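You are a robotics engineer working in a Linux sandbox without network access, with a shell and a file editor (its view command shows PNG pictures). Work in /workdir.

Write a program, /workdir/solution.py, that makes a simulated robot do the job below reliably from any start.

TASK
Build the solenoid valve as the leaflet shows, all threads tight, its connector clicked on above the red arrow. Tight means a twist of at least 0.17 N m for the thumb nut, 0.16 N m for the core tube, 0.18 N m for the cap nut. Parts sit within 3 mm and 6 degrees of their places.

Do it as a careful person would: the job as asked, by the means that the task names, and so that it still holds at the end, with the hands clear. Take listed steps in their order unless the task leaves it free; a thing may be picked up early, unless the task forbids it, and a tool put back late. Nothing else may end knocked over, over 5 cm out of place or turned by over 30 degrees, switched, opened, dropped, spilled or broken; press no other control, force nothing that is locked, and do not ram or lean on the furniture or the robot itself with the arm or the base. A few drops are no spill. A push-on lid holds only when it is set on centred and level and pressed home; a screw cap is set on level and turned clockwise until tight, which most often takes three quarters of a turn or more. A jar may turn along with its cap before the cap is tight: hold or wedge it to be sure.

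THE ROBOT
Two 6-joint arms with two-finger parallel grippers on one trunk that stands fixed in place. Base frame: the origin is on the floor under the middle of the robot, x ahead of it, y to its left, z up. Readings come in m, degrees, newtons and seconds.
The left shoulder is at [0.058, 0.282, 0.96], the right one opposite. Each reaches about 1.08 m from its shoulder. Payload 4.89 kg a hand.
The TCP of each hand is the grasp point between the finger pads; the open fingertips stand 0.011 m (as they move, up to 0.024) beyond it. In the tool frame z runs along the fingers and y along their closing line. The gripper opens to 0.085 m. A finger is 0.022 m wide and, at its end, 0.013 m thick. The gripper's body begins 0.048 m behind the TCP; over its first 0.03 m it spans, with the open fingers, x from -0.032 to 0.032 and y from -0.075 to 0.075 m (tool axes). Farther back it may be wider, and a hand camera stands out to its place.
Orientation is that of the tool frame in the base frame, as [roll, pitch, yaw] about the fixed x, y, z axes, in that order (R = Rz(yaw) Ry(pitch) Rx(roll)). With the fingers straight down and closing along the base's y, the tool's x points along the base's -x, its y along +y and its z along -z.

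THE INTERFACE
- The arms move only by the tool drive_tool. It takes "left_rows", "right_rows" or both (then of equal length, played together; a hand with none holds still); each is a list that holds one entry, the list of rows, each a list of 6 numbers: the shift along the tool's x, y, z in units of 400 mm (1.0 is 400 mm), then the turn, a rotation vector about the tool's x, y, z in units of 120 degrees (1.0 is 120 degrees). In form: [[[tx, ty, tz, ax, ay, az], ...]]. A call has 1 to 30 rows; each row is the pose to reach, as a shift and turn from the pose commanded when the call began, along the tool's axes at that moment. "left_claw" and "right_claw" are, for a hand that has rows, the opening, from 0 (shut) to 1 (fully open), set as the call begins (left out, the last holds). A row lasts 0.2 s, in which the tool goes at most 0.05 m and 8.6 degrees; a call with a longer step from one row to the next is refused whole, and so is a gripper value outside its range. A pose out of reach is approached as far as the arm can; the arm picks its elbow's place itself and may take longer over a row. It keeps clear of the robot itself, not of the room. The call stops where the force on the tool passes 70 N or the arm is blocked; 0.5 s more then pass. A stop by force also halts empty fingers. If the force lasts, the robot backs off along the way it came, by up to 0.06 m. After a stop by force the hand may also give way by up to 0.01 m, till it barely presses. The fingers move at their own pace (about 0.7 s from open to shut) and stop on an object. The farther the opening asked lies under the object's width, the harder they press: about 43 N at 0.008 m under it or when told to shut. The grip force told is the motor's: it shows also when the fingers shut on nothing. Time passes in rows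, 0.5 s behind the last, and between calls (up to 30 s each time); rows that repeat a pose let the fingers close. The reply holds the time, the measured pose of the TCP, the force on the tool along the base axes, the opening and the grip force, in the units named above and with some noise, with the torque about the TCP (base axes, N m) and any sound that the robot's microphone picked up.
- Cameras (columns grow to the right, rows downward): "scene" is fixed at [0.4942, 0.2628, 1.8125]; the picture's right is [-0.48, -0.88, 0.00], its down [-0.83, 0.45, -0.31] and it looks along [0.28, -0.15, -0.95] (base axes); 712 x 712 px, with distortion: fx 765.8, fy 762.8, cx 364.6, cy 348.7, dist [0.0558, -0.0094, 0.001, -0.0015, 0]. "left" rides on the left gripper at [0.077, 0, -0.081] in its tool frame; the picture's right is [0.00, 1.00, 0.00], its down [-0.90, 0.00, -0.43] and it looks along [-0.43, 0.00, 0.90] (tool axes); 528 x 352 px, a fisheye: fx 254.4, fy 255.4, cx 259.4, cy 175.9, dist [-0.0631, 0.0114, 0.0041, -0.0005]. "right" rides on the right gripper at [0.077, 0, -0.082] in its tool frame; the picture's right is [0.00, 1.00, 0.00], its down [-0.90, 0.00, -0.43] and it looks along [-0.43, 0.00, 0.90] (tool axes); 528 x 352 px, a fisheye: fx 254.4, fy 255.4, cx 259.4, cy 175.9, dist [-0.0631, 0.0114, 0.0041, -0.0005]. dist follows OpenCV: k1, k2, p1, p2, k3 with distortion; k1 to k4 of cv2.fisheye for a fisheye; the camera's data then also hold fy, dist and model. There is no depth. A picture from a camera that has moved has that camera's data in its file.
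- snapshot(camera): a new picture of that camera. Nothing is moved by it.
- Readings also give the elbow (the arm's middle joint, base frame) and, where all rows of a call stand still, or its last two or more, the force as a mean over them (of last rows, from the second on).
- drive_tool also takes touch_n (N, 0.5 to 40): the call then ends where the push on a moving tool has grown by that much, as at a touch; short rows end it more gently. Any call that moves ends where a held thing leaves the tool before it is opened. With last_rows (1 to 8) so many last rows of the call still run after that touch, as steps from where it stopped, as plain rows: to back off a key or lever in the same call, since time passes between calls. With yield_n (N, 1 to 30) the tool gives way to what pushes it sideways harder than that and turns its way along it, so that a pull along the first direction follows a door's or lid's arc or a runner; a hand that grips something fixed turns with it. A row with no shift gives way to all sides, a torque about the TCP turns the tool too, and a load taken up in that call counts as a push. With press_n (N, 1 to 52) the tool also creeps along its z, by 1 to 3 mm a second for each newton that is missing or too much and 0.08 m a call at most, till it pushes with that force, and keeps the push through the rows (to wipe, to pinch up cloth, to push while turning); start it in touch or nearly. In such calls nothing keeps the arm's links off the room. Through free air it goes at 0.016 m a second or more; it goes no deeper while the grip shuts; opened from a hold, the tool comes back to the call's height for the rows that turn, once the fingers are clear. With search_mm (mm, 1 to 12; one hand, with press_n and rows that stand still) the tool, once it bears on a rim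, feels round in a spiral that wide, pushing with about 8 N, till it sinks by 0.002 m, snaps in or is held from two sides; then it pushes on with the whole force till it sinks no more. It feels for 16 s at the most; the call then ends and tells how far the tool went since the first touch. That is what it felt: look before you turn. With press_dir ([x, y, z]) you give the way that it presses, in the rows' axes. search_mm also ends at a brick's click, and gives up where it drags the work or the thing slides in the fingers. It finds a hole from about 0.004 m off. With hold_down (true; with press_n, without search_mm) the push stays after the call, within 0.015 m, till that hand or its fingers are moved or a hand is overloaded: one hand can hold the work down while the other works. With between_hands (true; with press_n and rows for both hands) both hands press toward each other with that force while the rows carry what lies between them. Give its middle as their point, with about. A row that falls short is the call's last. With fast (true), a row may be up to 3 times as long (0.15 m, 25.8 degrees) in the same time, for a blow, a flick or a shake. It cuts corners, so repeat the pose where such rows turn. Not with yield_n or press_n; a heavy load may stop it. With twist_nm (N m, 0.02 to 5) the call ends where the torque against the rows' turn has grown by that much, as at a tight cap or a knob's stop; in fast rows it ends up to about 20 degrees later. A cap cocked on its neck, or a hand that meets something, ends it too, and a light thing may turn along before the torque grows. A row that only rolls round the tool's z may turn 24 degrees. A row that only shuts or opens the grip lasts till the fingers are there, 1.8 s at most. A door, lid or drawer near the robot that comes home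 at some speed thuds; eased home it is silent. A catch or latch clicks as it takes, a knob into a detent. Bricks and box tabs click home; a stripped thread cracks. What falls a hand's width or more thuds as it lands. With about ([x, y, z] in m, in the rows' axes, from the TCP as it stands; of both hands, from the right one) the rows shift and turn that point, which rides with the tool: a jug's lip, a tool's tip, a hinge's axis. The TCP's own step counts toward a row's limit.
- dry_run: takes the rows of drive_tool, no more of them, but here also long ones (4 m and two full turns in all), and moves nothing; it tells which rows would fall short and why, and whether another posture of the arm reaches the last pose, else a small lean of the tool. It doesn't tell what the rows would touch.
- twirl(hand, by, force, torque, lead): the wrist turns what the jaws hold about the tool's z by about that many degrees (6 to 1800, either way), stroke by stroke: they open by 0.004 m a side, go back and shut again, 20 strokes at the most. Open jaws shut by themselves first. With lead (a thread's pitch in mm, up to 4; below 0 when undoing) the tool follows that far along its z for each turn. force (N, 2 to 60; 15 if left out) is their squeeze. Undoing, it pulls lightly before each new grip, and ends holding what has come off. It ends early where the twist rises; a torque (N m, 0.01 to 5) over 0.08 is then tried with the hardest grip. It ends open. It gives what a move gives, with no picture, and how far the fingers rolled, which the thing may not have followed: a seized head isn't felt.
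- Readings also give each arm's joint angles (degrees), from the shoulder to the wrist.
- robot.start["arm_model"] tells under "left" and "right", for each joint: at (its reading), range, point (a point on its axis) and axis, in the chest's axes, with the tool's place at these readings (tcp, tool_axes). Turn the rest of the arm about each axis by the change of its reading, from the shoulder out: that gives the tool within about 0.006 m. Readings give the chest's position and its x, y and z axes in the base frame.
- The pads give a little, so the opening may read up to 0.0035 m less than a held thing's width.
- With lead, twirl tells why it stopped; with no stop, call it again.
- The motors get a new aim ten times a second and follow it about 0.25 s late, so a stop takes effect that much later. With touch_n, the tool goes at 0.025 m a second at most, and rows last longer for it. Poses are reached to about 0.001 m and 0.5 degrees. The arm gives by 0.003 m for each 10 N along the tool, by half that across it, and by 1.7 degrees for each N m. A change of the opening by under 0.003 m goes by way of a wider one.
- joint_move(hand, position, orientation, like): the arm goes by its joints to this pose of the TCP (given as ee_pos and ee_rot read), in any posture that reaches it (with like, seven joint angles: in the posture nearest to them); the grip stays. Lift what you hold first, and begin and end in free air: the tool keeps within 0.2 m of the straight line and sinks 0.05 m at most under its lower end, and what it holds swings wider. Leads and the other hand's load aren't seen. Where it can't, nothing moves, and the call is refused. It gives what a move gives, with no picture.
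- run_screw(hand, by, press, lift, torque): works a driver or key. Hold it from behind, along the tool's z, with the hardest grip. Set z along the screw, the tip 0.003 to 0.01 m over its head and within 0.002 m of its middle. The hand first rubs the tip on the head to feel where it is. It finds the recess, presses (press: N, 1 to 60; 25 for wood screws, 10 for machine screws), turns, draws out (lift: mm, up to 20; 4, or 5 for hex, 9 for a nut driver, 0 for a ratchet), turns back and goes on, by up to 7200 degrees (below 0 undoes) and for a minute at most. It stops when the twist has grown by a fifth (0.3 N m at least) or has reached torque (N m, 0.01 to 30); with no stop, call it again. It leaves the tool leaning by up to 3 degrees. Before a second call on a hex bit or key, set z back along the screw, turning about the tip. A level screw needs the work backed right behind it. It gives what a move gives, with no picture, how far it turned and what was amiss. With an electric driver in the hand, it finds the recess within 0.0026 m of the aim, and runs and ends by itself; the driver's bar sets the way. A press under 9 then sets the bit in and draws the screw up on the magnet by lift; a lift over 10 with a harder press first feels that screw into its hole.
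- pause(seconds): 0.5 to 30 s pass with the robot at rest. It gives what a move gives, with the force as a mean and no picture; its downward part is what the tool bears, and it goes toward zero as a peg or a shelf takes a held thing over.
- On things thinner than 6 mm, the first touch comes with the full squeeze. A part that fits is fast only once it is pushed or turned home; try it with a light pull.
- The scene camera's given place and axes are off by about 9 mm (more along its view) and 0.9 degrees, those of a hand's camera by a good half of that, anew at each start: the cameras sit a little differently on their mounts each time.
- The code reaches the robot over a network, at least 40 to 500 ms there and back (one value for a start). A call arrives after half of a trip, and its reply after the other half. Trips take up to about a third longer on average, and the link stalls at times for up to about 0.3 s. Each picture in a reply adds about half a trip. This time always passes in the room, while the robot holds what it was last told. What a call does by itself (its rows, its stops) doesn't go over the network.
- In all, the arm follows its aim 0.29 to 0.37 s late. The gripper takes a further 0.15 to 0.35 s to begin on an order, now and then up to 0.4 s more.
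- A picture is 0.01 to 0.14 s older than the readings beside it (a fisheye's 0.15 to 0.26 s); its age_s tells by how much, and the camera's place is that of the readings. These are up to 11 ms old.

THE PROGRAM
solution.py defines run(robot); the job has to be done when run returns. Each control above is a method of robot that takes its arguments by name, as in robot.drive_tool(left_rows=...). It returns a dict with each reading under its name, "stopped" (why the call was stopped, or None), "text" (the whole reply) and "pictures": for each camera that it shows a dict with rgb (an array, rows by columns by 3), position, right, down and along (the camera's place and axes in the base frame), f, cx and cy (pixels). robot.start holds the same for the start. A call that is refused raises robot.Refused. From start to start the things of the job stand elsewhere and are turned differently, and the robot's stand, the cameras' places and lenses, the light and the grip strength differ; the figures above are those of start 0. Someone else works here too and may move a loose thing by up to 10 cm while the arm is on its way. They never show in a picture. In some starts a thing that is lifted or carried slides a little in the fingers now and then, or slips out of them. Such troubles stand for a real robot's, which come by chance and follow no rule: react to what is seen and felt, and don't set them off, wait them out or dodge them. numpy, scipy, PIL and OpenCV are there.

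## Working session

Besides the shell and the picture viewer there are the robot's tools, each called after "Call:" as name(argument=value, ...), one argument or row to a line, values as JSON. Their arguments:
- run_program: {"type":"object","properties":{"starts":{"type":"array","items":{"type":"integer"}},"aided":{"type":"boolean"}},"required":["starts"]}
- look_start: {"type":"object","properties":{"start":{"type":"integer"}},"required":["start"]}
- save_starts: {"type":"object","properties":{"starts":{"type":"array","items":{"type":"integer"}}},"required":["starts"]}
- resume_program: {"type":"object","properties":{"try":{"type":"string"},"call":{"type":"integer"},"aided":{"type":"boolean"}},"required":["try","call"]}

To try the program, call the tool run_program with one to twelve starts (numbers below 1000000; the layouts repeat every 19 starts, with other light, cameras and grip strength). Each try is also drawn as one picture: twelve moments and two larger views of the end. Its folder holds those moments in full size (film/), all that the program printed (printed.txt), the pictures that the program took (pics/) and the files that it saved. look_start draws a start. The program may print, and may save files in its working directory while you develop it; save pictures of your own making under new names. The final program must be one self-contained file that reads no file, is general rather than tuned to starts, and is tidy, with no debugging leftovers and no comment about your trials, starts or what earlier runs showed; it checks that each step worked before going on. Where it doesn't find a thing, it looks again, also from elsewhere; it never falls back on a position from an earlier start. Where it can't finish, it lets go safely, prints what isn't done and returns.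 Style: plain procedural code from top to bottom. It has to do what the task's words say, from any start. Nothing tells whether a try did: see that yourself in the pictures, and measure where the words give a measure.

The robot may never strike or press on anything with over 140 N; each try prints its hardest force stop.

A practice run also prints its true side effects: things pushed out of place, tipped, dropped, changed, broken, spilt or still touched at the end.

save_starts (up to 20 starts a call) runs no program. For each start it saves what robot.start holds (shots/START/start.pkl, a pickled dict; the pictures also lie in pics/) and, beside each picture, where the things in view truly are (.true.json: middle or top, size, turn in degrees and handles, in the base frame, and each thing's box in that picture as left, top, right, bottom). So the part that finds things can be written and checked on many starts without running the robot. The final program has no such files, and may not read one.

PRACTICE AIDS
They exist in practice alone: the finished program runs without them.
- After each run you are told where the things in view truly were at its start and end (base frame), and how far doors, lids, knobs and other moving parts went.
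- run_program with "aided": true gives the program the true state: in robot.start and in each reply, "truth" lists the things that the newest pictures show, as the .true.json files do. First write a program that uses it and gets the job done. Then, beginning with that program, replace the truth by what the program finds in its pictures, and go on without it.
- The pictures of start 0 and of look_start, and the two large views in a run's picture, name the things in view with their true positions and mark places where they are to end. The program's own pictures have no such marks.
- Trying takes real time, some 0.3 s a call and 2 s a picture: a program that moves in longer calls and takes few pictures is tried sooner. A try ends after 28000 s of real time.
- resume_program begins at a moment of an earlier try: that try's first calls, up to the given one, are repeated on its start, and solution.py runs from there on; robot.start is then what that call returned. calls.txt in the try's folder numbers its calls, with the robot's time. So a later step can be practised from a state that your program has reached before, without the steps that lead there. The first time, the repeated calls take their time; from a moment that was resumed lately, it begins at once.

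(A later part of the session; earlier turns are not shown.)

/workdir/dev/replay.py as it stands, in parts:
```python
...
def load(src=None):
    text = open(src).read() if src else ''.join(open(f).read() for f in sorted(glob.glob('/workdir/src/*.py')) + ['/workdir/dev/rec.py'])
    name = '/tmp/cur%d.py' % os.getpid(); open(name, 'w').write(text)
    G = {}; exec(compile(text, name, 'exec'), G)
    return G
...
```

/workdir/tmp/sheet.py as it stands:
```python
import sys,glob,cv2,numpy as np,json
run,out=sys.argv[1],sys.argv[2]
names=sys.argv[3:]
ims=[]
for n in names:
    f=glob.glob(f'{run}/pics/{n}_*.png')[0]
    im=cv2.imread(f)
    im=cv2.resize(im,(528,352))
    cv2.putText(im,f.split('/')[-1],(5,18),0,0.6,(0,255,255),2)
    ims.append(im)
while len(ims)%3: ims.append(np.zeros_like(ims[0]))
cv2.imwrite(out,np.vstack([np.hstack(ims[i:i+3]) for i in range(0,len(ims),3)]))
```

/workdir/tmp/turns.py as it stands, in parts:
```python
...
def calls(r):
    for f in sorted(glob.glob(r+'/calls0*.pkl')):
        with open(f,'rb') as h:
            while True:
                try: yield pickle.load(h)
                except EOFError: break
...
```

Call:
run_program(
  starts=[144,138,139,140,141,142,146,147,150,151,152],
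  aided=false,
)

```text
start 144: the program ran to its end; ended at 2526 s after 747 calls; force stops 0; side effects: none; picture: runs/029_start144/film.png
truly, at the start (base frame, m): valve body middle [0.78, -0.051, 0.77], turned -97.0 degrees; strainer middle [0.69, -0.092, 0.748], turned -147.0 degrees; diaphragm middle [0.88, -0.008, 0.748], turned -70.0 degrees; large spring middle [0.786, 0.252, 0.748], turned 171.0 degrees; valve bonnet middle [0.772, 0.143, 0.755], turned 175.0 degrees; plunger middle [1.099, -0.252, 0.759], turned 130.0 degrees; small spring middle [0.8, -0.272, 0.747], turned -19.0 degrees; valve coil middle [0.927, -0.156, 0.761], turned -20.0 degrees; coil ring middle [0.754, -0.281, 0.744], turned -55.0 degrees; thumb nut middle [0.712, 0.212, 0.751], turned 117.0 degrees; thumb nut middle [0.943, 0.029, 0.751], turned -94.0 degrees; core tube middle [0.868, -0.238, 0.777], turned 24.0 degrees; cap nut middle [0.675, -0.257, 0.747], turned -106.0 degrees; connector middle [0.989, -0.278, 0.755], turned 59.0 degrees
truly, at the end (base frame, m): valve body middle [0.78, -0.051, 0.77], turned -97.0 degrees; valve bonnet middle [0.779, -0.051, 0.795], turned 83.0 degrees; valve coil middle [0.766, -0.05, 0.836], turned -97.0 degrees; coil ring middle [0.78, -0.051, 0.862], turned -65.0 degrees; thumb nut middle [0.785, -0.003, 0.799], turned 109.0 degrees; thumb nut middle [0.774, -0.099, 0.799], turned -147.0 degrees; cap nut middle [0.779, -0.051, 0.873], turned -130.0 degrees; connector middle [0.739, -0.046, 0.842], turned -97.0 degrees
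The thumb nut is tight: 0.40 N m.
The thumb nut is tight: 0.38 N m.
The core tube is tight: 0.36 N m.
Mishap at the coil: the coil is not in the fingers.
The cap nut is tight: 0.42 N m.
Mishap at the connector: the connector is not where it seemed to be.
The valve is built.

start 138: the program ran to its end; ended at 2265 s after 731 calls; force stops 0; side effects: none; picture: runs/029_start138/film.png
truly, at the start (base frame, m): valve body middle [0.716, -0.13, 0.77], turned -72.0 degrees; strainer middle [0.645, 0.119, 0.748], turned 139.0 degrees; diaphragm middle [0.852, -0.041, 0.748], turned 146.0 degrees; large spring middle [0.82, 0.241, 0.748], turned -91.0 degrees; valve bonnet middle [0.734, 0.403, 0.755], turned -131.0 degrees; plunger middle [0.776, -0.291, 0.759], turned 150.0 degrees; small spring middle [0.928, -0.263, 0.747], turned -58.0 degrees; valve coil middle [0.923, -0.381, 0.761], turned 59.0 degrees; coil ring middle [0.915, -0.02, 0.744], turned -106.0 degrees; thumb nut middle [0.672, 0.28, 0.751], turned 82.0 degrees; thumb nut middle [0.617, 0.17, 0.751], turned 47.0 degrees; core tube middle [0.68, 0.028, 0.777], turned 0.0 degrees; cap nut middle [0.84, -0.179, 0.747], turned -26.0 degrees; connector middle [0.659, -0.289, 0.755], turned -92.0 degrees
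truly, at the end (base frame, m): valve body middle [0.716, -0.13, 0.77], turned -72.0 degrees; valve bonnet middle [0.716, -0.13, 0.795], turned -72.0 degrees; plunger middle [0.716, -0.13, 0.821], turned 159.0 degrees; valve coil middle [0.703, -0.134, 0.836], turned -71.0 degrees; coil ring middle [0.716, -0.13, 0.862], turned -105.0 degrees; thumb nut middle [0.701, -0.084, 0.799], turned 53.0 degrees; thumb nut middle [0.731, -0.175, 0.799], turned 29.0 degrees; core tube middle [0.716, -0.13, 0.839], turned 11.0 degrees; cap nut middle [0.716, -0.13, 0.873], turned -58.0 degrees; connector middle [0.676, -0.143, 0.842], turned -72.0 degrees
The thumb nut is tight: 0.30 N m.
The thumb nut is tight: 0.30 N m.
The core tube is tight: 0.43 N m.
The cap nut is tight: 0.36 N m.
The valve is built.

start 139: the program ran to its end; ended at 2079 s after 656 calls; force stops 0; side effects: none; picture: runs/029_start139/film.png
truly, at the start (base frame, m): valve body middle [0.817, -0.11, 0.77], turned 52.0 degrees; strainer middle [0.729, 0.061, 0.748], turned 90.0 degrees; diaphragm middle [0.84, 0.057, 0.748], turned 142.0 degrees; large spring middle [0.623, 0.282, 0.748], turned -127.0 degrees; valve bonnet middle [0.714, 0.153, 0.755], turned -89.0 degrees; plunger middle [0.769, -0.281, 0.759], turned 17.0 degrees; small spring middle [0.722, -0.325, 0.747], turned 34.0 degrees; valve coil middle [0.656, -0.481, 0.761], turned 90.0 degrees; coil ring middle [0.939, -0.447, 0.744], turned 56.0 degrees; thumb nut middle [0.913, 0.102, 0.751], turned 61.0 degrees; thumb nut middle [0.831, 0.238, 0.751], turned 62.0 degrees; core tube middle [0.683, -0.132, 0.777], turned -91.0 degrees; cap nut middle [0.686, -0.083, 0.747], turned -95.0 degrees; connector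 middle [0.854, -0.332, 0.755], turned -34.0 degrees
truly, at the end (base frame, m): valve body middle [0.817, -0.11, 0.77], turned 52.0 degrees; valve bonnet middle [0.818, -0.109, 0.795], turned -128.0 degrees; valve coil middle [0.828, -0.118, 0.836], turned 52.0 degrees; coil ring middle [0.818, -0.11, 0.862], turned 47.0 degrees; core tube middle [0.818, -0.109, 0.839], turned -71.0 degrees; cap nut middle [0.818, -0.109, 0.873], turned -163.0 degrees
The thumb nut is tight: 0.38 N m.
The thumb nut is tight: 0.42 N m.
The core tube is tight: 0.47 N m.
Mishap at the cap nut: the cap nut has not been seen.
The cap nut is tight: 0.48 N m.
The valve is built.

start 140: the program ran to its end; ended at 1982 s after 578 calls; force stops 0; side effects: none; picture: runs/029_start140/film.png
truly, at the start (base frame, m): valve body middle [0.761, -0.136, 0.77], turned -59.0 degrees; strainer middle [0.782, 0.157, 0.748], turned -128.0 degrees; diaphragm middle [0.788, 0.315, 0.748], turned -45.0 degrees; large spring middle [0.946, 0.096, 0.748], turned 151.0 degrees; valve bonnet middle [0.77, 0.432, 0.755], turned -144.0 degrees; plunger middle [0.625, -0.306, 0.759], turned -77.0 degrees; small spring middle [0.75, -0.301, 0.747], turned -72.0 degrees; valve coil middle [0.698, 0.078, 0.761], turned -6.0 degrees; coil ring middle [0.893, -0.253, 0.744], turned 44.0 degrees; thumb nut middle [0.81, 0.04, 0.751], turned -134.0 degrees; thumb nut middle [0.676, 0.328, 0.751], turned 50.0 degrees; core tube middle [0.627, -0.105, 0.777], turned -49.0 degrees; cap nut middle [0.712, -0.357, 0.747], turned -139.0 degrees; connector middle [0.899, -0.161, 0.755], turned 56.0 degrees
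truly, at the end (base frame, m): valve body middle [0.761, -0.136, 0.77], turned -59.0 degrees; valve bonnet middle [0.76, -0.136, 0.795], turned -59.0 degrees; small spring middle [0.76, -0.136, 0.841], turned -82.0 degrees; valve coil middle [0.748, -0.143, 0.836], turned -59.0 degrees; coil ring middle [0.761, -0.137, 0.862], turned 54.0 degrees; thumb nut middle [0.785, -0.177, 0.799], turned -154.0 degrees; thumb nut middle [0.736, -0.095, 0.799], turned 19.0 degrees; core tube middle [0.76, -0.136, 0.839], turned -47.0 degrees; cap nut middle [0.76, -0.136, 0.873], turned -164.0 degrees; connector middle [0.724, -0.157, 0.842], turned -58.0 degrees
The thumb nut is tight: 0.43 N m.
The thumb nut is tight: 0.46 N m.
The core tube is tight: 0.35 N m.
The cap nut is tight: 0.36 N m.
The valve is built.

start 141: the program ran to its end; ended at 2270 s after 729 calls; force stops 0; side effects: none; picture: runs/029_start141/film.png
truly, at the start (base frame, m): valve body middle [0.766, -0.006, 0.77], turned 100.0 degrees; strainer middle [1.01, 0.152, 0.748], turned -160.0 degrees; diaphragm middle [0.763, 0.298, 0.748], turned 62.0 degrees; large spring middle [1.014, 0.208, 0.748], turned -174.0 degrees; valve bonnet middle [0.936, 0.043, 0.755], turned -80.0 degrees; plunger middle [0.802, -0.205, 0.759], turned 72.0 degrees; small spring middle [0.685, -0.423, 0.747], turned 117.0 degrees; valve coil middle [0.932, -0.319, 0.761], turned 130.0 degrees; coil ring middle [0.833, -0.345, 0.744], turned 111.0 degrees; thumb nut middle [0.846, 0.183, 0.751], turned -13.0 degrees; thumb nut middle [0.885, -0.174, 0.751], turned 164.0 degrees; core tube middle [0.824, -0.28, 0.777], turned 94.0 degrees; cap nut middle [0.787, -0.512, 0.747], turned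 100.0 degrees; connector middle [0.93, -0.417, 0.755], turned -34.0 degrees
truly, at the end (base frame, m): valve body middle [0.766, -0.006, 0.77], turned 100.0 degrees; valve bonnet middle [0.766, -0.006, 0.795], turned -80.0 degrees; plunger middle [0.766, -0.007, 0.821], turned -120.0 degrees; valve coil middle [0.779, -0.004, 0.836], turned 100.0 degrees; coil ring middle [0.765, -0.006, 0.862], turned 100.0 degrees; thumb nut middle [0.758, 0.041, 0.799], turned -51.0 degrees; thumb nut middle [0.775, -0.054, 0.799], turned 156.0 degrees; core tube middle [0.766, -0.006, 0.839], turned 88.0 degrees; cap nut middle [0.766, -0.006, 0.873], turned 95.0 degrees; connector middle [0.806, 0.001, 0.842], turned 100.0 degrees
The thumb nut is tight: 0.38 N m.
The thumb nut is tight: 0.37 N m.
Mishap at the plunger: the right hand was stopped: stopped in row 20 (right hand): the held thing left the tool; the commanded pose is now the measured one.
The core tube is tight: 0.61 N m.
The cap nut is tight: 0.41 N m.
The valve is built.

start 142: the program ran to its end; ended at 2319 s after 717 calls; force stops 0; side effects: none; picture: runs/029_start142/film.png
truly, at the start (base frame, m): valve body middle [0.712, -0.164, 0.77], turned 162.0 degrees; strainer middle [0.721, -0.028, 0.748], turned -118.0 degrees; diaphragm middle [0.835, 0.086, 0.748], turned -27.0 degrees; large spring middle [0.745, 0.225, 0.748], turned 36.0 degrees; valve bonnet middle [0.859, -0.094, 0.755], turned 87.0 degrees; plunger middle [0.724, -0.468, 0.759], turned -146.0 degrees; small spring middle [0.623, -0.274, 0.747], turned 63.0 degrees; valve coil middle [0.84, -0.407, 0.761], turned -164.0 degrees; coil ring middle [0.727, -0.409, 0.744], turned 153.0 degrees;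 thumb nut middle [0.804, 0.167, 0.751], turned 73.0 degrees; thumb nut middle [0.705, 0.316, 0.751], turned -124.0 degrees; core tube middle [0.661, -0.328, 0.777], turned -148.0 degrees; cap nut middle [0.873, -0.251, 0.747], turned -62.0 degrees; connector middle [0.761, -0.286, 0.755], turned 15.0 degrees
truly, at the end (base frame, m): valve body middle [0.712, -0.164, 0.77], turned 162.0 degrees; valve bonnet middle [0.712, -0.164, 0.795], turned 162.0 degrees; valve coil middle [0.716, -0.152, 0.836], turned 162.0 degrees; coil ring middle [0.711, -0.164, 0.862], turned 144.0 degrees; thumb nut middle [0.757, -0.179, 0.799], turned -121.0 degrees; thumb nut middle [0.666, -0.149, 0.799], turned 149.0 degrees; core tube middle [0.712, -0.164, 0.839], turned -157.0 degrees; cap nut middle [0.712, -0.164, 0.873], turned -69.0 degrees; connector middle [0.725, -0.125, 0.842], turned 162.0 degrees
Mishap at the thumb nut: the left hand was stopped: stopped in row 23 (left hand): the held thing left the tool; the commanded pose is now the measured one.
The thumb nut is tight: 0.41 N m.
The thumb nut is tight: 0.40 N m.
The core tube is tight: 0.57 N m.
The cap nut is tight: 0.50 N m.
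The valve is built.

start 146: the program ran to its end; ended at 2631 s after 891 calls; force stops 0; side effects: none; picture: runs/029_start146/film.png
truly, at the start (base frame, m): valve body middle [0.883, -0.017, 0.77], turned 179.0 degrees; strainer middle [0.894, 0.244, 0.748], turned 36.0 degrees; diaphragm middle [0.698, 0.239, 0.748], turned 140.0 degrees; large spring middle [0.836, 0.151, 0.748], turned 49.0 degrees; valve bonnet middle [0.879, 0.403, 0.755], turned 42.0 degrees; plunger middle [0.798, -0.124, 0.759], turned -122.0 degrees; small spring middle [0.743, -0.049, 0.747], turned -150.0 degrees; valve coil middle [0.862, -0.274, 0.761], turned -55.0 degrees; coil ring middle [0.687, -0.043, 0.744], turned 145.0 degrees; thumb nut middle [0.843, 0.076, 0.751], turned -35.0 degrees; thumb nut middle [0.703, 0.047, 0.751], turned -40.0 degrees; core tube middle [0.865, -0.11, 0.777], turned -137.0 degrees; cap nut middle [0.704, -0.194, 0.747], turned 135.0 degrees; connector middle [0.897, -0.192, 0.755], turned 60.0 degrees
truly, at the end (base frame, m): valve body middle [0.836, -0.011, 0.77], turned 157.0 degrees; valve bonnet middle [0.836, -0.01, 0.795], turned -23.0 degrees; valve coil middle [0.841, 0.002, 0.836], turned 158.0 degrees; coil ring middle [0.837, -0.01, 0.862], turned 115.0 degrees; thumb nut middle [0.791, 0.008, 0.799], turned -108.0 degrees; thumb nut middle [0.88, -0.029, 0.799], turned -49.0 degrees; cap nut middle [0.836, -0.01, 0.873], turned 141.0 degrees; connector middle [0.851, 0.028, 0.842], turned 158.0 degrees
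The thumb nut is tight: 0.33 N m.
The thumb nut is tight: 0.30 N m.
Mishap at the small spring: the small spring does not go in.
The core tube is tight: 0.38 N m.
The cap nut is tight: 0.35 N m.
The valve is built.

start 147: the program ran to its end; ended at 2302 s after 637 calls; force stops 0; side effects: none; picture: runs/029_start147/film.png
truly, at the start (base frame, m): valve body middle [0.7, -0.13, 0.77], turned 114.0 degrees; strainer middle [0.766, 0.081, 0.748], turned -123.0 degrees; diaphragm middle [0.663, 0.109, 0.748], turned 14.0 degrees; large spring middle [0.775, 0.016, 0.748], turned 179.0 degrees; valve bonnet middle [0.76, 0.342, 0.755], turned -50.0 degrees; plunger middle [0.682, -0.404, 0.759], turned -147.0 degrees; small spring middle [0.752, -0.304, 0.747], turned 179.0 degrees; valve coil middle [0.964, -0.361, 0.761], turned -162.0 degrees; coil ring middle [0.831, -0.242, 0.744], turned 115.0 degrees; thumb nut middle [0.674, 0.029, 0.751], turned -82.0 degrees; thumb nut middle [0.882, 0.071, 0.751], turned 29.0 degrees; core tube middle [0.708, -0.34, 0.777], turned 179.0 degrees; cap nut middle [0.86, -0.495, 0.747], turned 2.0 degrees; connector middle [0.881, -0.039, 0.755], turned 70.0 degrees
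truly, at the end (base frame, m): valve body middle [0.7, -0.13, 0.77], turned 114.0 degrees; valve bonnet middle [0.7, -0.129, 0.795], turned -66.0 degrees; plunger middle [0.7, -0.129, 0.821], turned -136.0 degrees; small spring middle [0.699, -0.129, 0.841], turned 179.0 degrees; valve coil middle [0.713, -0.124, 0.836], turned 114.0 degrees; coil ring middle [0.699, -0.129, 0.862], turned 135.0 degrees; thumb nut middle [0.68, -0.086, 0.799], turned -90.0 degrees; thumb nut middle [0.719, -0.173, 0.799], turned 4.0 degrees; core tube middle [0.7, -0.129, 0.839], turned 169.0 degrees; cap nut middle [0.7, -0.129, 0.873], turned -25.0 degrees; connector middle [0.738, -0.112, 0.842], turned 114.0 degrees
Mishap at the strainer: the pictures of the valve body disagree.
The thumb nut is tight: 0.39 N m.
The thumb nut is tight: 0.36 N m.
The core tube is tight: 0.63 N m.
The cap nut is tight: 0.45 N m.
The valve is built.

start 150: the program ran to its end; ended at 2219 s after 775 calls; force stops 0; side effects: none; picture: runs/029_start150/film.png
truly, at the start (base frame, m): valve body middle [0.863, 0.025, 0.77], turned 159.0 degrees; strainer middle [0.84, 0.181, 0.748], turned 36.0 degrees; diaphragm middle [0.838, 0.383, 0.748], turned -95.0 degrees; large spring middle [0.886, 0.186, 0.748], turned -64.0 degrees; valve bonnet middle [0.733, 0.404, 0.755], turned -64.0 degrees; plunger middle [0.718, 0.024, 0.759], turned -81.0 degrees; small spring middle [0.794, -0.108, 0.747], turned -107.0 degrees; valve coil middle [0.902, -0.193, 0.761], turned -9.0 degrees; coil ring middle [0.836, -0.261, 0.744], turned 84.0 degrees; thumb nut middle [0.78, 0.146, 0.751], turned -130.0 degrees; thumb nut middle [0.875, 0.306, 0.751], turned 141.0 degrees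; core tube middle [0.709, -0.398, 0.777], turned 163.0 degrees; cap nut middle [0.912, -0.382, 0.747], turned 115.0 degrees; connector middle [0.818, -0.178, 0.755], turned 6.0 degrees
truly, at the end (base frame, m): valve body middle [0.83, 0.053, 0.77], turned 159.0 degrees; valve bonnet middle [0.829, 0.053, 0.795], turned -21.0 degrees; valve coil middle [0.833, 0.065, 0.836], turned 159.0 degrees; coil ring middle [0.828, 0.053, 0.862], turned 62.0 degrees; thumb nut middle [0.785, 0.07, 0.799], turned -151.0 degrees; thumb nut middle [0.874, 0.036, 0.799], turned 120.0 degrees; cap nut middle [0.829, 0.053, 0.873], turned 77.0 degrees; connector middle [0.843, 0.091, 0.842], turned 159.0 degrees
The thumb nut is tight: 0.35 N m.
The thumb nut is tight: 0.34 N m.
The core tube is tight: 0.51 N m.
The cap nut is tight: 0.37 N m.
The valve is built.

start 151: the program ran to its end; ended at 2075 s after 765 calls; force stops 0; side effects: none; picture: runs/029_start151/film.png
truly, at the start (base frame, m): valve body middle [0.811, 0.001, 0.77], turned -156.0 degrees; strainer middle [0.906, 0.266, 0.748], turned -42.0 degrees; diaphragm middle [0.625, -0.066, 0.748], turned -107.0 degrees; large spring middle [0.629, 0.175, 0.748], turned -44.0 degrees; valve bonnet middle [0.775, 0.164, 0.755], turned 27.0 degrees; plunger middle [0.694, -0.212, 0.759], turned 130.0 degrees; small spring middle [0.688, 0.021, 0.747], turned -130.0 degrees; valve coil middle [0.766, -0.158, 0.761], turned -136.0 degrees; coil ring middle [0.874, -0.193, 0.744], turned -103.0 degrees; thumb nut middle [0.778, 0.267, 0.751], turned 95.0 degrees; thumb nut middle [0.72, 0.311, 0.751], turned -8.0 degrees; core tube middle [1.026, -0.289, 0.777], turned -107.0 degrees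; cap nut middle [0.844, -0.13, 0.747], turned -88.0 degrees; connector middle [0.768, -0.288, 0.755], turned -15.0 degrees
truly, at the end (base frame, m): valve body middle [0.811, 0.001, 0.77], turned -156.0 degrees; valve bonnet middle [0.812, 0.002, 0.795], turned 24.0 degrees; plunger middle [0.812, 0.002, 0.821], turned 147.0 degrees; small spring middle [0.811, 0.001, 0.841], turned -150.0 degrees; valve coil middle [0.806, 0.015, 0.836], turned -156.0 degrees; coil ring middle [0.812, 0.002, 0.862], turned -113.0 degrees; thumb nut middle [0.767, -0.018, 0.799], turned 82.0 degrees; thumb nut middle [0.855, 0.021, 0.799], turned -25.0 degrees; cap nut middle [0.812, 0.002, 0.873], turned -94.0 degrees; connector middle [0.794, 0.04, 0.842], turned -157.0 degrees
The thumb nut is tight: 0.33 N m.
The thumb nut is tight: 0.31 N m.
The core tube is tight: 0.36 N m.
The cap nut is tight: 0.33 N m.
The valve is built.

start 152: the program ran to its end; ended at 2060 s after 724 calls; force stops 0; side effects: none; picture: runs/029_start152/film.png
truly, at the start (base frame, m): valve body middle [0.775, 0.136, 0.77], turned -17.0 degrees; strainer middle [0.643, 0.008, 0.748], turned -50.0 degrees; diaphragm middle [0.829, 0.361, 0.748], turned -73.0 degrees; large spring middle [0.797, 0.426, 0.748], turned -179.0 degrees; valve bonnet middle [0.671, 0.365, 0.755], turned 61.0 degrees; plunger middle [0.841, -0.124, 0.759], turned -3.0 degrees; small spring middle [0.829, -0.241, 0.747], turned 36.0 degrees; valve coil middle [0.729, -0.04, 0.761], turned 53.0 degrees; coil ring middle [0.755, -0.179, 0.744], turned 22.0 degrees; thumb nut middle [0.761, 0.356, 0.751], turned 53.0 degrees; thumb nut middle [0.647, 0.139, 0.751], turned -143.0 degrees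; core tube middle [0.888, -0.299, 0.777], turned 84.0 degrees; cap nut middle [0.828, -0.39, 0.747], turned 43.0 degrees; connector middle [0.673, -0.254, 0.755], turned 178.0 degrees
truly, at the end (base frame, m): valve body middle [0.775, 0.136, 0.77], turned -17.0 degrees; valve bonnet middle [0.775, 0.137, 0.795], turned 163.0 degrees; valve coil middle [0.771, 0.123, 0.836], turned -18.0 degrees; coil ring middle [0.775, 0.137, 0.862], turned 11.0 degrees; thumb nut middle [0.729, 0.15, 0.799], turned 36.0 degrees; thumb nut middle [0.821, 0.122, 0.799], turned -161.0 degrees; core tube middle [0.775, 0.137, 0.839], turned 72.0 degrees; cap nut middle [0.775, 0.137, 0.873], turned 20.0 degrees; connector middle [0.763, 0.097, 0.842], turned -19.0 degrees
The thumb nut is tight: 0.29 N m.
The thumb nut is tight: 0.31 N m.
The core tube is tight: 0.35 N m.
The cap nut is tight: 0.35 N m.
The valve is built.
```

```bash
cd /workdir && cp solution.py tmp/solution_029_tried.py && cp tmp/solution_029_clean.py solution.py && diff tmp/solution_029_tried.py solution.py; python3 -m py_compile solution.py && rm -rf __pycache__; grep -n -E "note\(|open\(|import time|truth|pickle" solution.py; ls runs/029_start139 runs/029_start139/film; for s in 139 146; do ls runs/029_start$s/pics | grep png | tail -6; done
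```

```text
1718,1728d1717
< 
< 
< import time as _time
< _BEGUN, _drive = _time.time(), drive
< 
< 
< def drive(*args, **named):
<     if _time.time() - _BEGUN > 4150:
<         print('Practice time limit reached at step', STEPS[min(S.done, len(STEPS) - 1)].name)
<         raise SystemExit
<     return _drive(*args, **named)
runs/029_start139:
calls.txt
film
film.png
pics
printed.txt
solution.py

runs/029_start139/film:
00_0s.png
01_43s.png
02_103s.png
03_184s.png
04_297s.png
05_417s.png
06_693s.png
07_1003s.png
08_1254s.png
09_1475s.png
10_1844s.png
11_2079s.png
688_right.png
691_right.png
696_right.png
698_right.png
713_right.png
715_right.png
924_left.png
927_left.png
934_left.png
936_left.png
950_left.png
952_left.png
```

View /workdir/runs/029_start139/film.png

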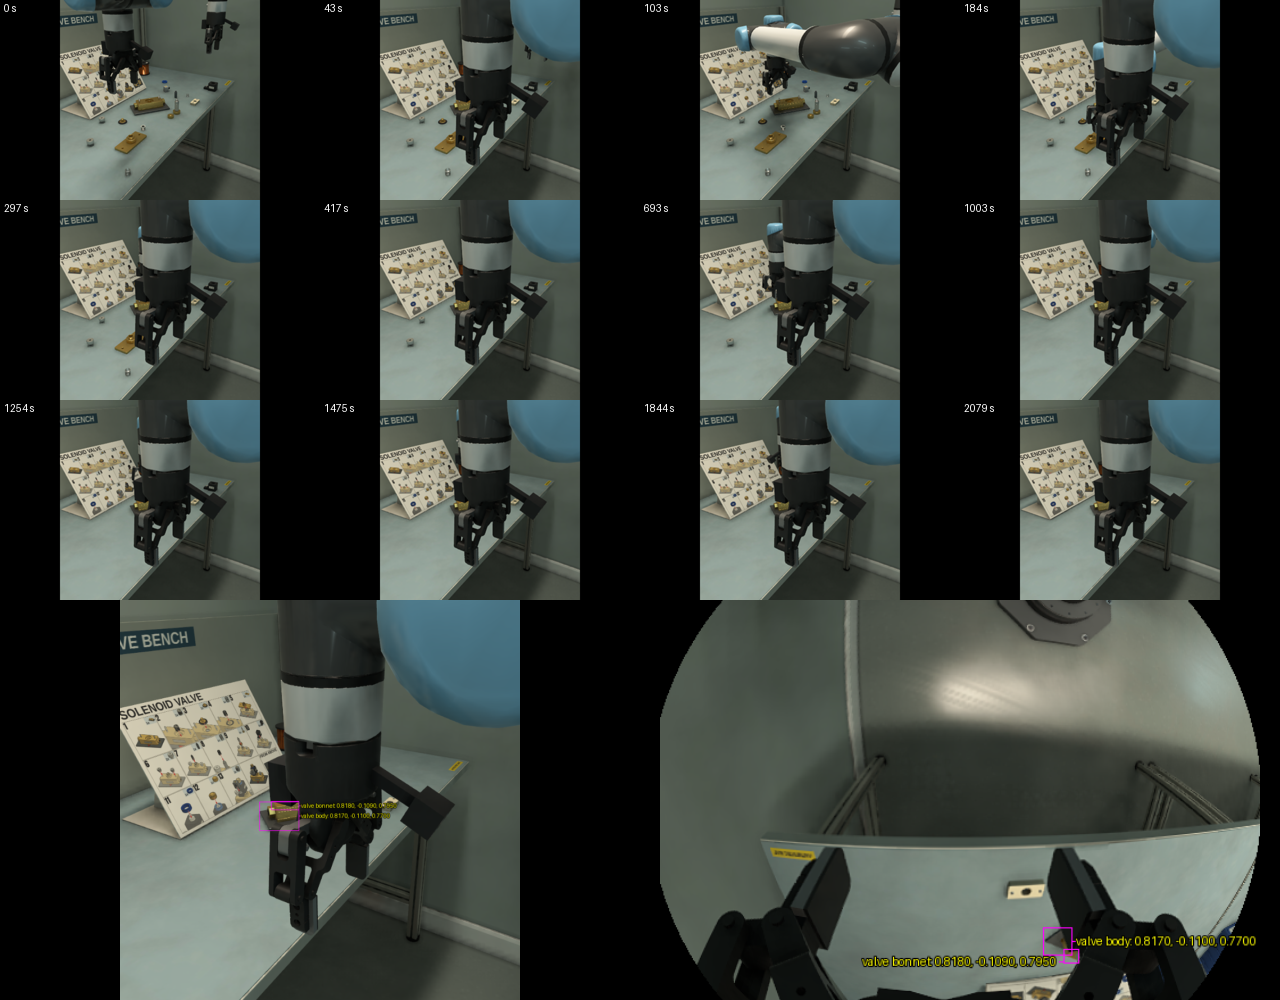

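View /workdir/runs/029_start146/film.png

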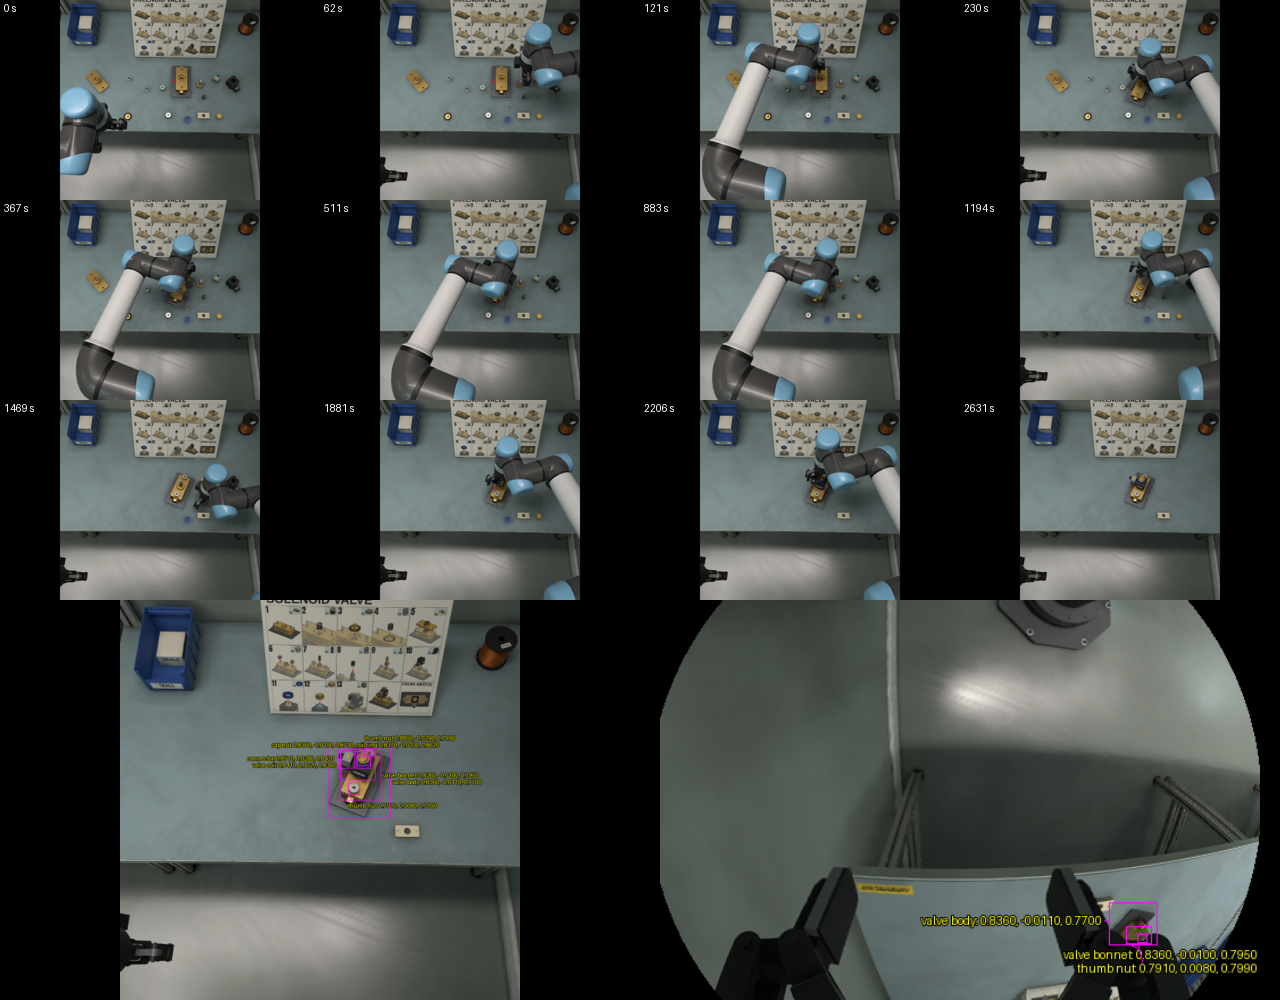

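```bash
cd /workdir && python3 tmp/sheet.py runs/029_start139 tmp/s139.png 688 691 696 698 713 715; tail -22 runs/029_start139/calls.txt | tr '\n' ';'; echo; python3 - <<'E'
import glob,json,numpy as np,cv2,re
run='/workdir/runs/029_start146'
snaps=[l.split() for l in open(run+'/calls.txt') if 'snapshot' in l]
pics=sorted((f for f in glob.glob(run+'/pics/*.png') if not f.split('/')[-1].startswith('000')),key=lambda f:int(f.split('/')[-1].split('_')[0]))
print(len(snaps),len(pics))
print(open(pics[-1].replace('.png','.json')).read()[:400])
for s,p in zip(snaps,pics):
    if 1080<float(s[1])<1560:
        j=json.load(open(p.replace('.png','.json'))); print(s[0],s[1],p.split('/')[-1],np.round(j['position'],3))
E
```

```text
635 2033.9 s drive_tool;636 2033.9 s snapshot;637 2040.0 s drive_tool;638 2040.0 s snapshot;639 2042.0 s drive_tool;640 2043.2 s drive_tool;641 2049.9 s drive_tool;642 2051.1 s drive_tool;643 2052.4 s drive_tool;644 2053.6 s drive_tool;645 2055.1 s drive_tool;646 2057.4 s drive_tool;647 2058.4 s drive_tool;648 2060.5 s drive_tool;649 2062.8 s drive_tool;650 2066.7 s drive_tool;651 2067.9 s drive_tool;652 2067.9 s snapshot;653 2072.1 s drive_tool;654 2072.1 s snapshot;655 2074.6 s drive_tool;656 2079.2 s drive_tool;
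195 195
{"position": [0.8172, 0.0743, 0.9897], "right": [0.8871, 0.4615, -0.0015], "down": [0.4171, -0.8004, 0.4305], "along": [0.1975, -0.3826, -0.9026], "f": 254.4, "cx": 259.4, "cy": 175.9, "fy": 255.4, "dist": [-0.0631, 0.0114, 0.0041, -0.0005], "model": "fisheye", "age_s": 0.247}
434 1261.1 484_right.png [0.87  0.058 0.923]
436 1265.7 486_right.png [0.766 0.023 0.922]
438 1270.2 488_right.png [ 0.801 -0.08   0.922]
440 1274.7 490_right.png [ 0.906 -0.044  0.922]
442 1280.2 492_right.png [ 0.824 -0.095  0.938]
444 1284.7 494_right.png [ 0.815 -0.015  0.933]
446 1288.0 496_right.png [ 0.798 -0.125  0.924]
449 1292.9 499_right.png [ 0.724 -0.098  0.89 ]
455 1303.2 505_right.png [ 0.725 -0.097  0.857]
457 1307.6 507_right.png [0.759 0.002 0.953]
468 1330.1 519_right.png [0.787 0.013 0.928]
470 1334.7 521_right.png [ 0.811 -0.057  0.927]
472 1339.0 523_right.png [ 0.664 -0.14   0.888]
475 1343.7 526_right.png [ 0.705 -0.116  0.866]
480 1353.3 531_right.png [ 0.704 -0.114  0.85 ]
482 1358.2 533_right.png [ 0.784 -0.07   0.968]
499 1388.4 550_right.png [ 0.786 -0.068  0.967]
519 1422.3 571_right.png [ 0.786 -0.067  0.966]
548 1482.0 601_left.png [0.617 0.527 0.964]
550 1485.2 603_left.png [0.617 0.362 0.959]
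552 1488.5 605_left.png [0.615 0.201 0.962]
554 1491.7 607_left.png [0.616 0.038 0.961]
556 1498.7 609_left.png [0.894 0.232 0.962]
558 1502.2 611_left.png [0.897 0.424 0.96 ]
560 1505.4 613_left.png [0.876 0.597 0.974]
563 1514.4 616_right.png [ 0.561 -0.353  1.003]
565 1517.2 618_right.png [ 0.616 -0.29   0.962]
567 1520.2 620_right.png [ 0.617 -0.163  0.964]
569 1523.1 622_right.png [ 0.614 -0.035  0.962]
571 1530.2 624_right.png [ 0.893 -0.234  0.96 ]
573 1533.2 626_right.png [ 0.894 -0.368  0.962]
575 1536.3 628_right.png [ 0.829 -0.47   0.999]
```

View /workdir/tmp/s139.png

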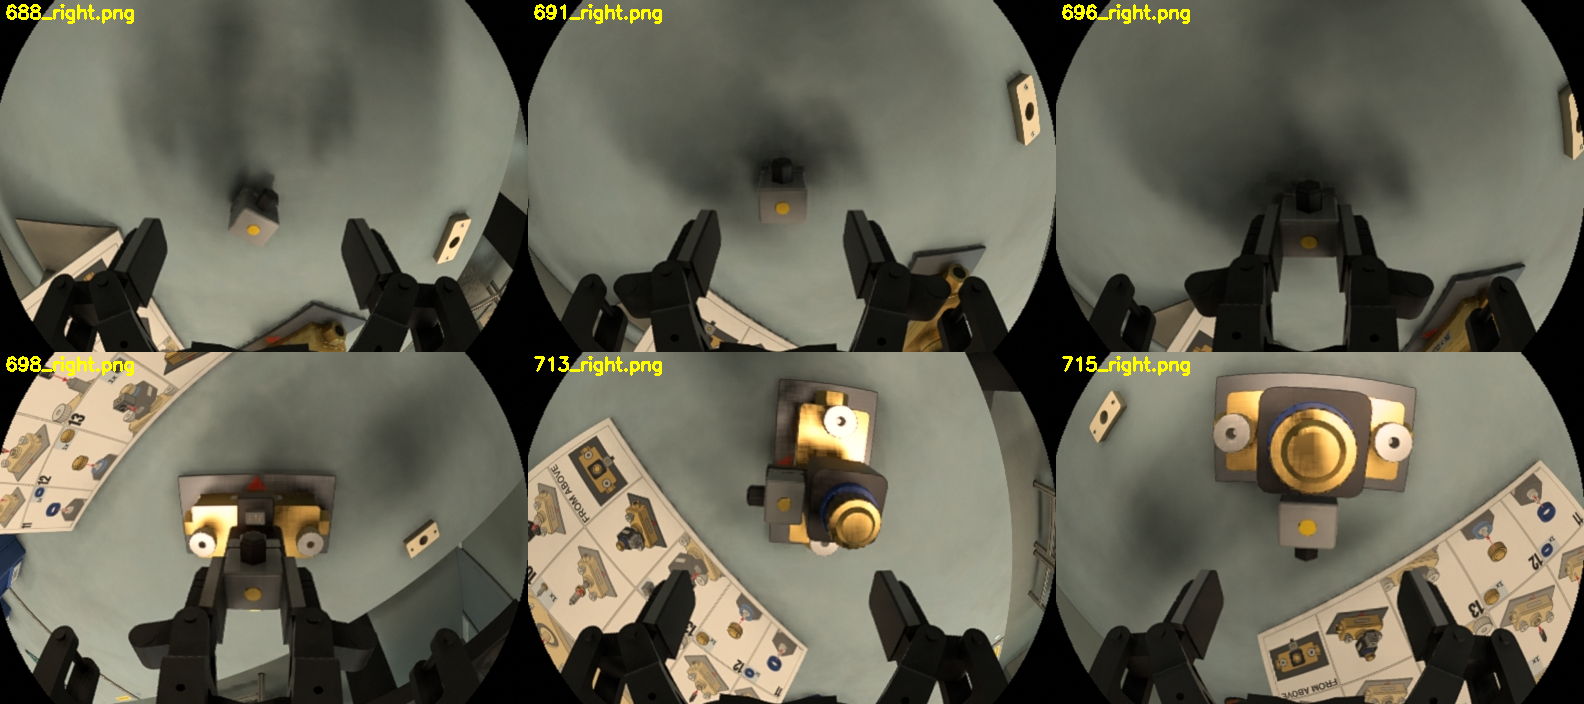

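```bash
cd /workdir && python3 - <<'E'
import glob,json,numpy as np,cv2
run='/workdir/runs/029_start146'
snaps=[l.split() for l in open(run+'/calls.txt') if 'snapshot' in l]
pics=sorted((f for f in glob.glob(run+'/pics/*.png') if not f.split('/')[-1].startswith('000')),key=lambda f:int(f.split('/')[-1].split('_')[0]))
sel=[(s,p) for s,p in zip(snaps,pics) if 1325<float(s[1])<1430 or 1540<float(s[1])<1800]
tiles=[]
for s,p in sel[:30]:
    j=json.load(open(p.replace('.png','.json'))); im=cv2.imread(p)
    d=np.array([0.836,-0.0105,0.835])-j['position']; v=np.array([d@j['right'],d@j['down'],d@j['along']])
    th=np.arctan2(np.hypot(*v[:2]),v[2]); r=th*(1-0.0631*th**2+0.0114*th**4)*254.4
    u=np.array([259.4,175.9])+r*v[:2]/np.hypot(*v[:2])
    if 10<u[0]<518 and 10<u[1]<342:
        t=cv2.resize(cv2.getRectSubPix(im,(130,130),tuple(map(float,u))),(320,320),interpolation=cv2.INTER_CUBIC)
        cv2.putText(t,p.split('/')[-1][:-4]+' '+s[1],(4,18),0,0.55,(0,255,255),2); tiles.append(t)
tiles+= [np.zeros_like(tiles[0])]*(-len(tiles)%5)
cv2.imwrite('tmp/s146.png',np.vstack([np.hstack(tiles[i:i+5]) for i in range(0,len(tiles),5)]))
print(len(sel),len(tiles))
E
```

```text
30 25
```

View /workdir/tmp/s146.png

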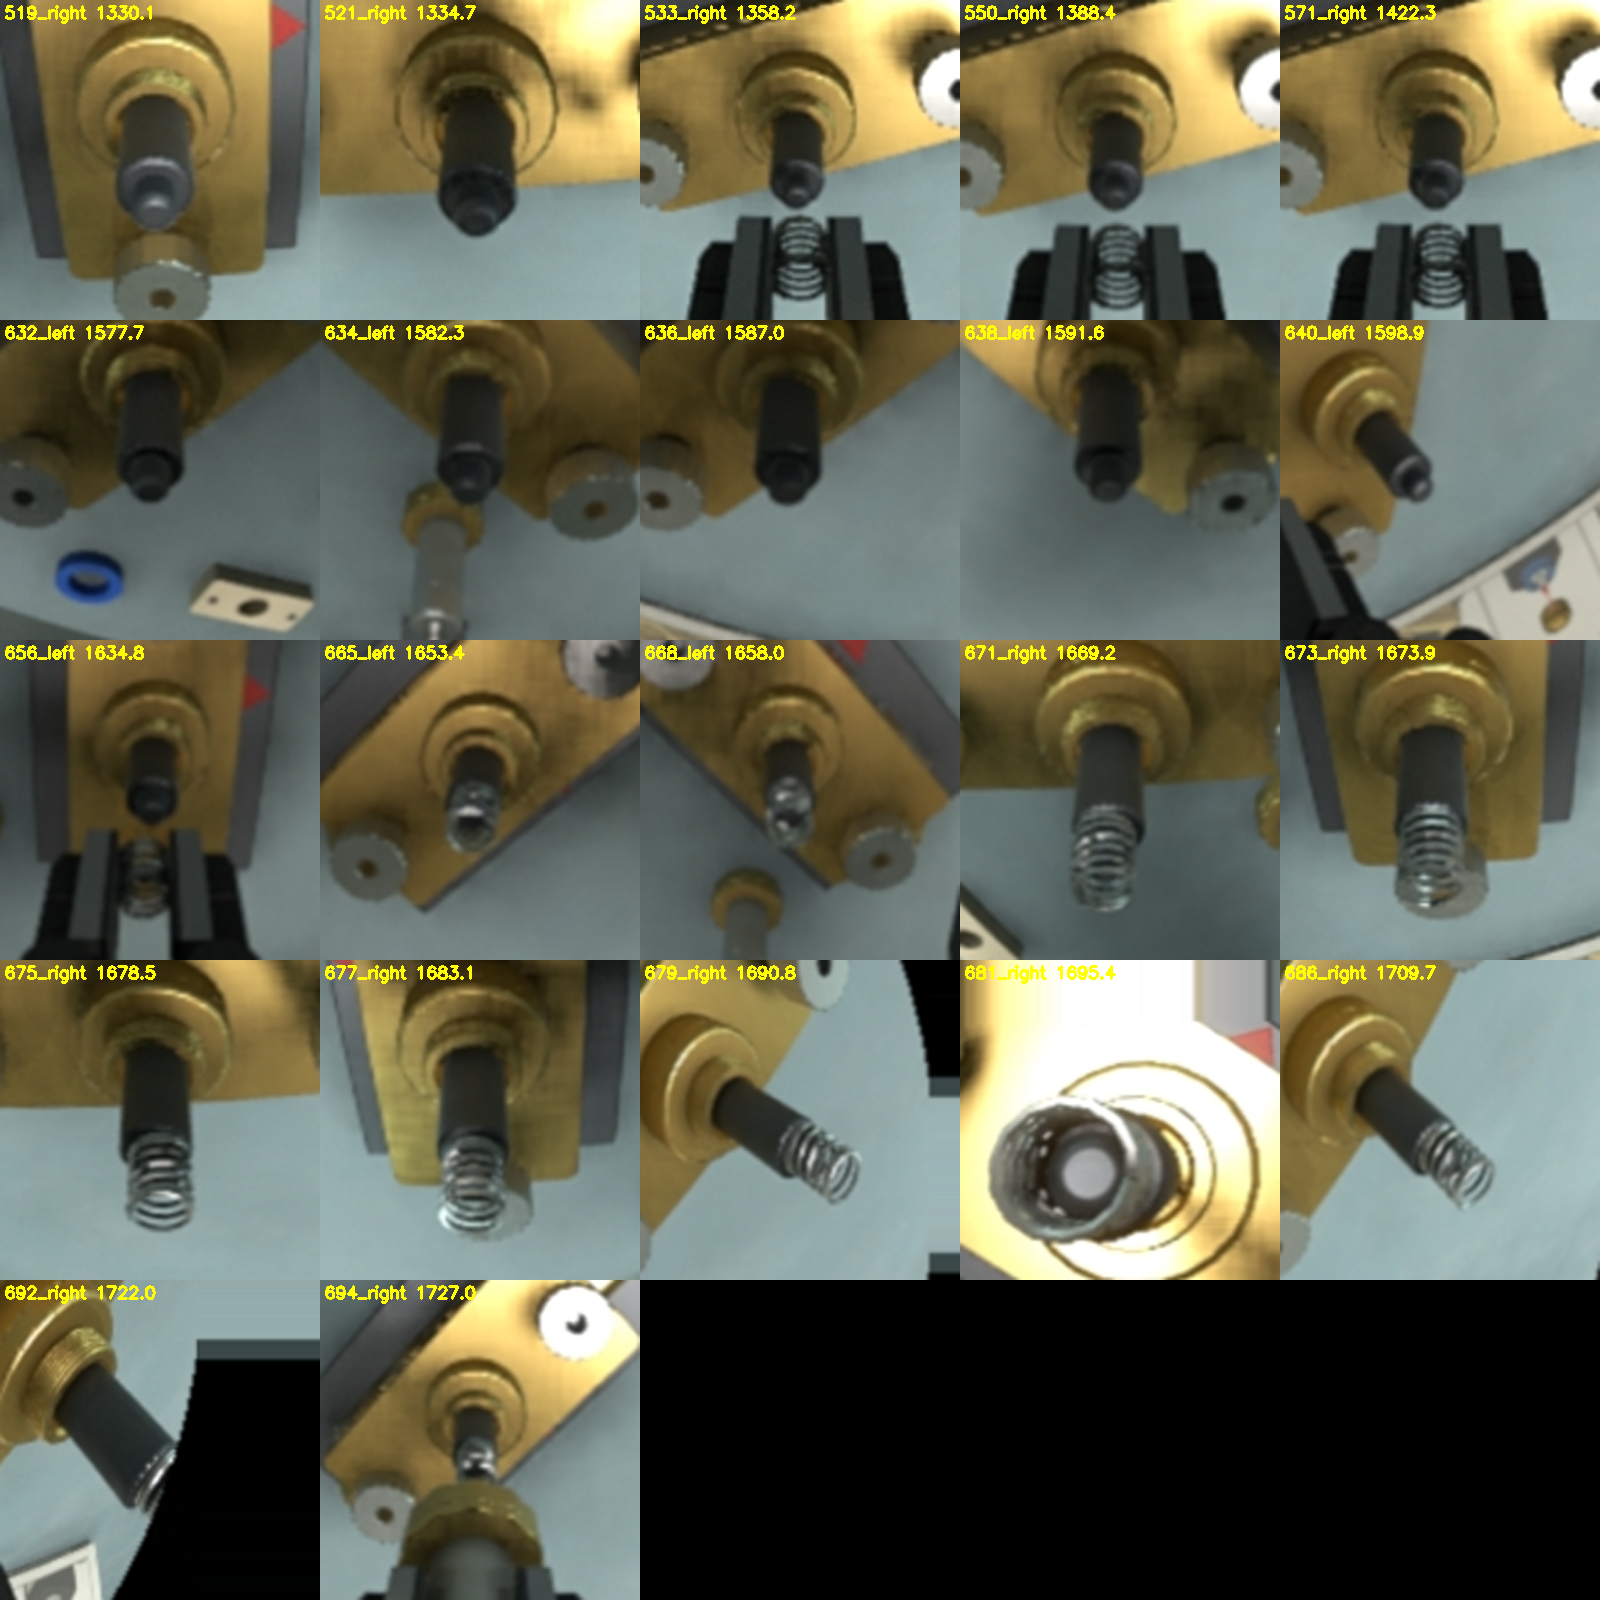

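```bash
cd /workdir && grep -n "not in the fingers" -B5 solution.py; python3 - <<'E'
import glob,json,numpy as np,cv2
run='/workdir/runs/029_start144'
snaps=[l.split() for l in open(run+'/calls.txt') if 'snapshot' in l]
pics=sorted((f for f in glob.glob(run+'/pics/*.png') if not f.split('/')[-1].startswith('000')),key=lambda f:int(f.split('/')[-1].split('_')[0]))
pos=[json.load(open(p.replace('.png','.json')))['position'] for p in pics]
k=next(i for i in range(40,len(pics)) if 'left' in pics[i] and pos[i][1]>0.42 and pos[i][0]<0.7 and float(snaps[i][1])>900)
print(k,snaps[k],pics[k])
sel=list(range(k-3,k))+[k+10,k+11,k+12]
tiles=[]
for i in sel:
    t=cv2.imread(pics[i]); cv2.putText(t,pics[i].split('/')[-1][:-4]+' '+snaps[i][1],(4,18),0,0.55,(0,255,255),2); tiles.append(t)
cv2.imwrite('tmp/s144.png',np.vstack([np.hstack(tiles[:3]),np.hstack(tiles[3:])]))
E
cmp solution.py tmp/solution_029_clean.py && head -c $(stat -c %s solution.py) runs/029_start144/solution.py | cmp - solution.py && echo "final = tried file without the time limit"; sed -n 1,25p solution.py; tail -5 solution.py
```

```text
630-
631-
632-def check_grip(hand):
633-    if gap(hand) < S.held[hand].width - 3:
634-        name, S.held[hand] = S.held[hand].name, None
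635:        raise Trouble(f'the {name} is not in the fingers')
112 ['467', '1597.2', 's', 'snapshot'] /workdir/runs/029_start144/pics/521_left.png
final = tried file without the time limit
"""Builds the solenoid valve of the leaflet. Lengths are in mm, angles in degrees."""
import math
from collections import namedtuple
from copy import copy
from functools import lru_cache
from itertools import islice, product
from types import SimpleNamespace

import cv2
import numpy as np
from scipy.spatial.transform import Rotation

HANDS = ('left', 'right')
S = SimpleNamespace()   # the robot, its newest readings and all that has been found out


# ---------------------------------------------------------------- frames and shapes

def frame(shift=(0, 0, 0), turn=(0, 0, 0)):
    T = np.eye(4)
    T[:3, :3] = cv2.Rodrigues(np.radians(np.asarray(turn, float)))[0]
    T[:3, 3] = shift
    return T


        for hand in HANDS:
            travel(hand, parking(hand))
    except (Trouble, robot.Refused) as trouble:
        print('While parking:', trouble)
    print('Not done: ' + ', '.join(step.name for step in STEPS[S.done:]) if STEPS[S.done:] else 'The valve is built.')
```

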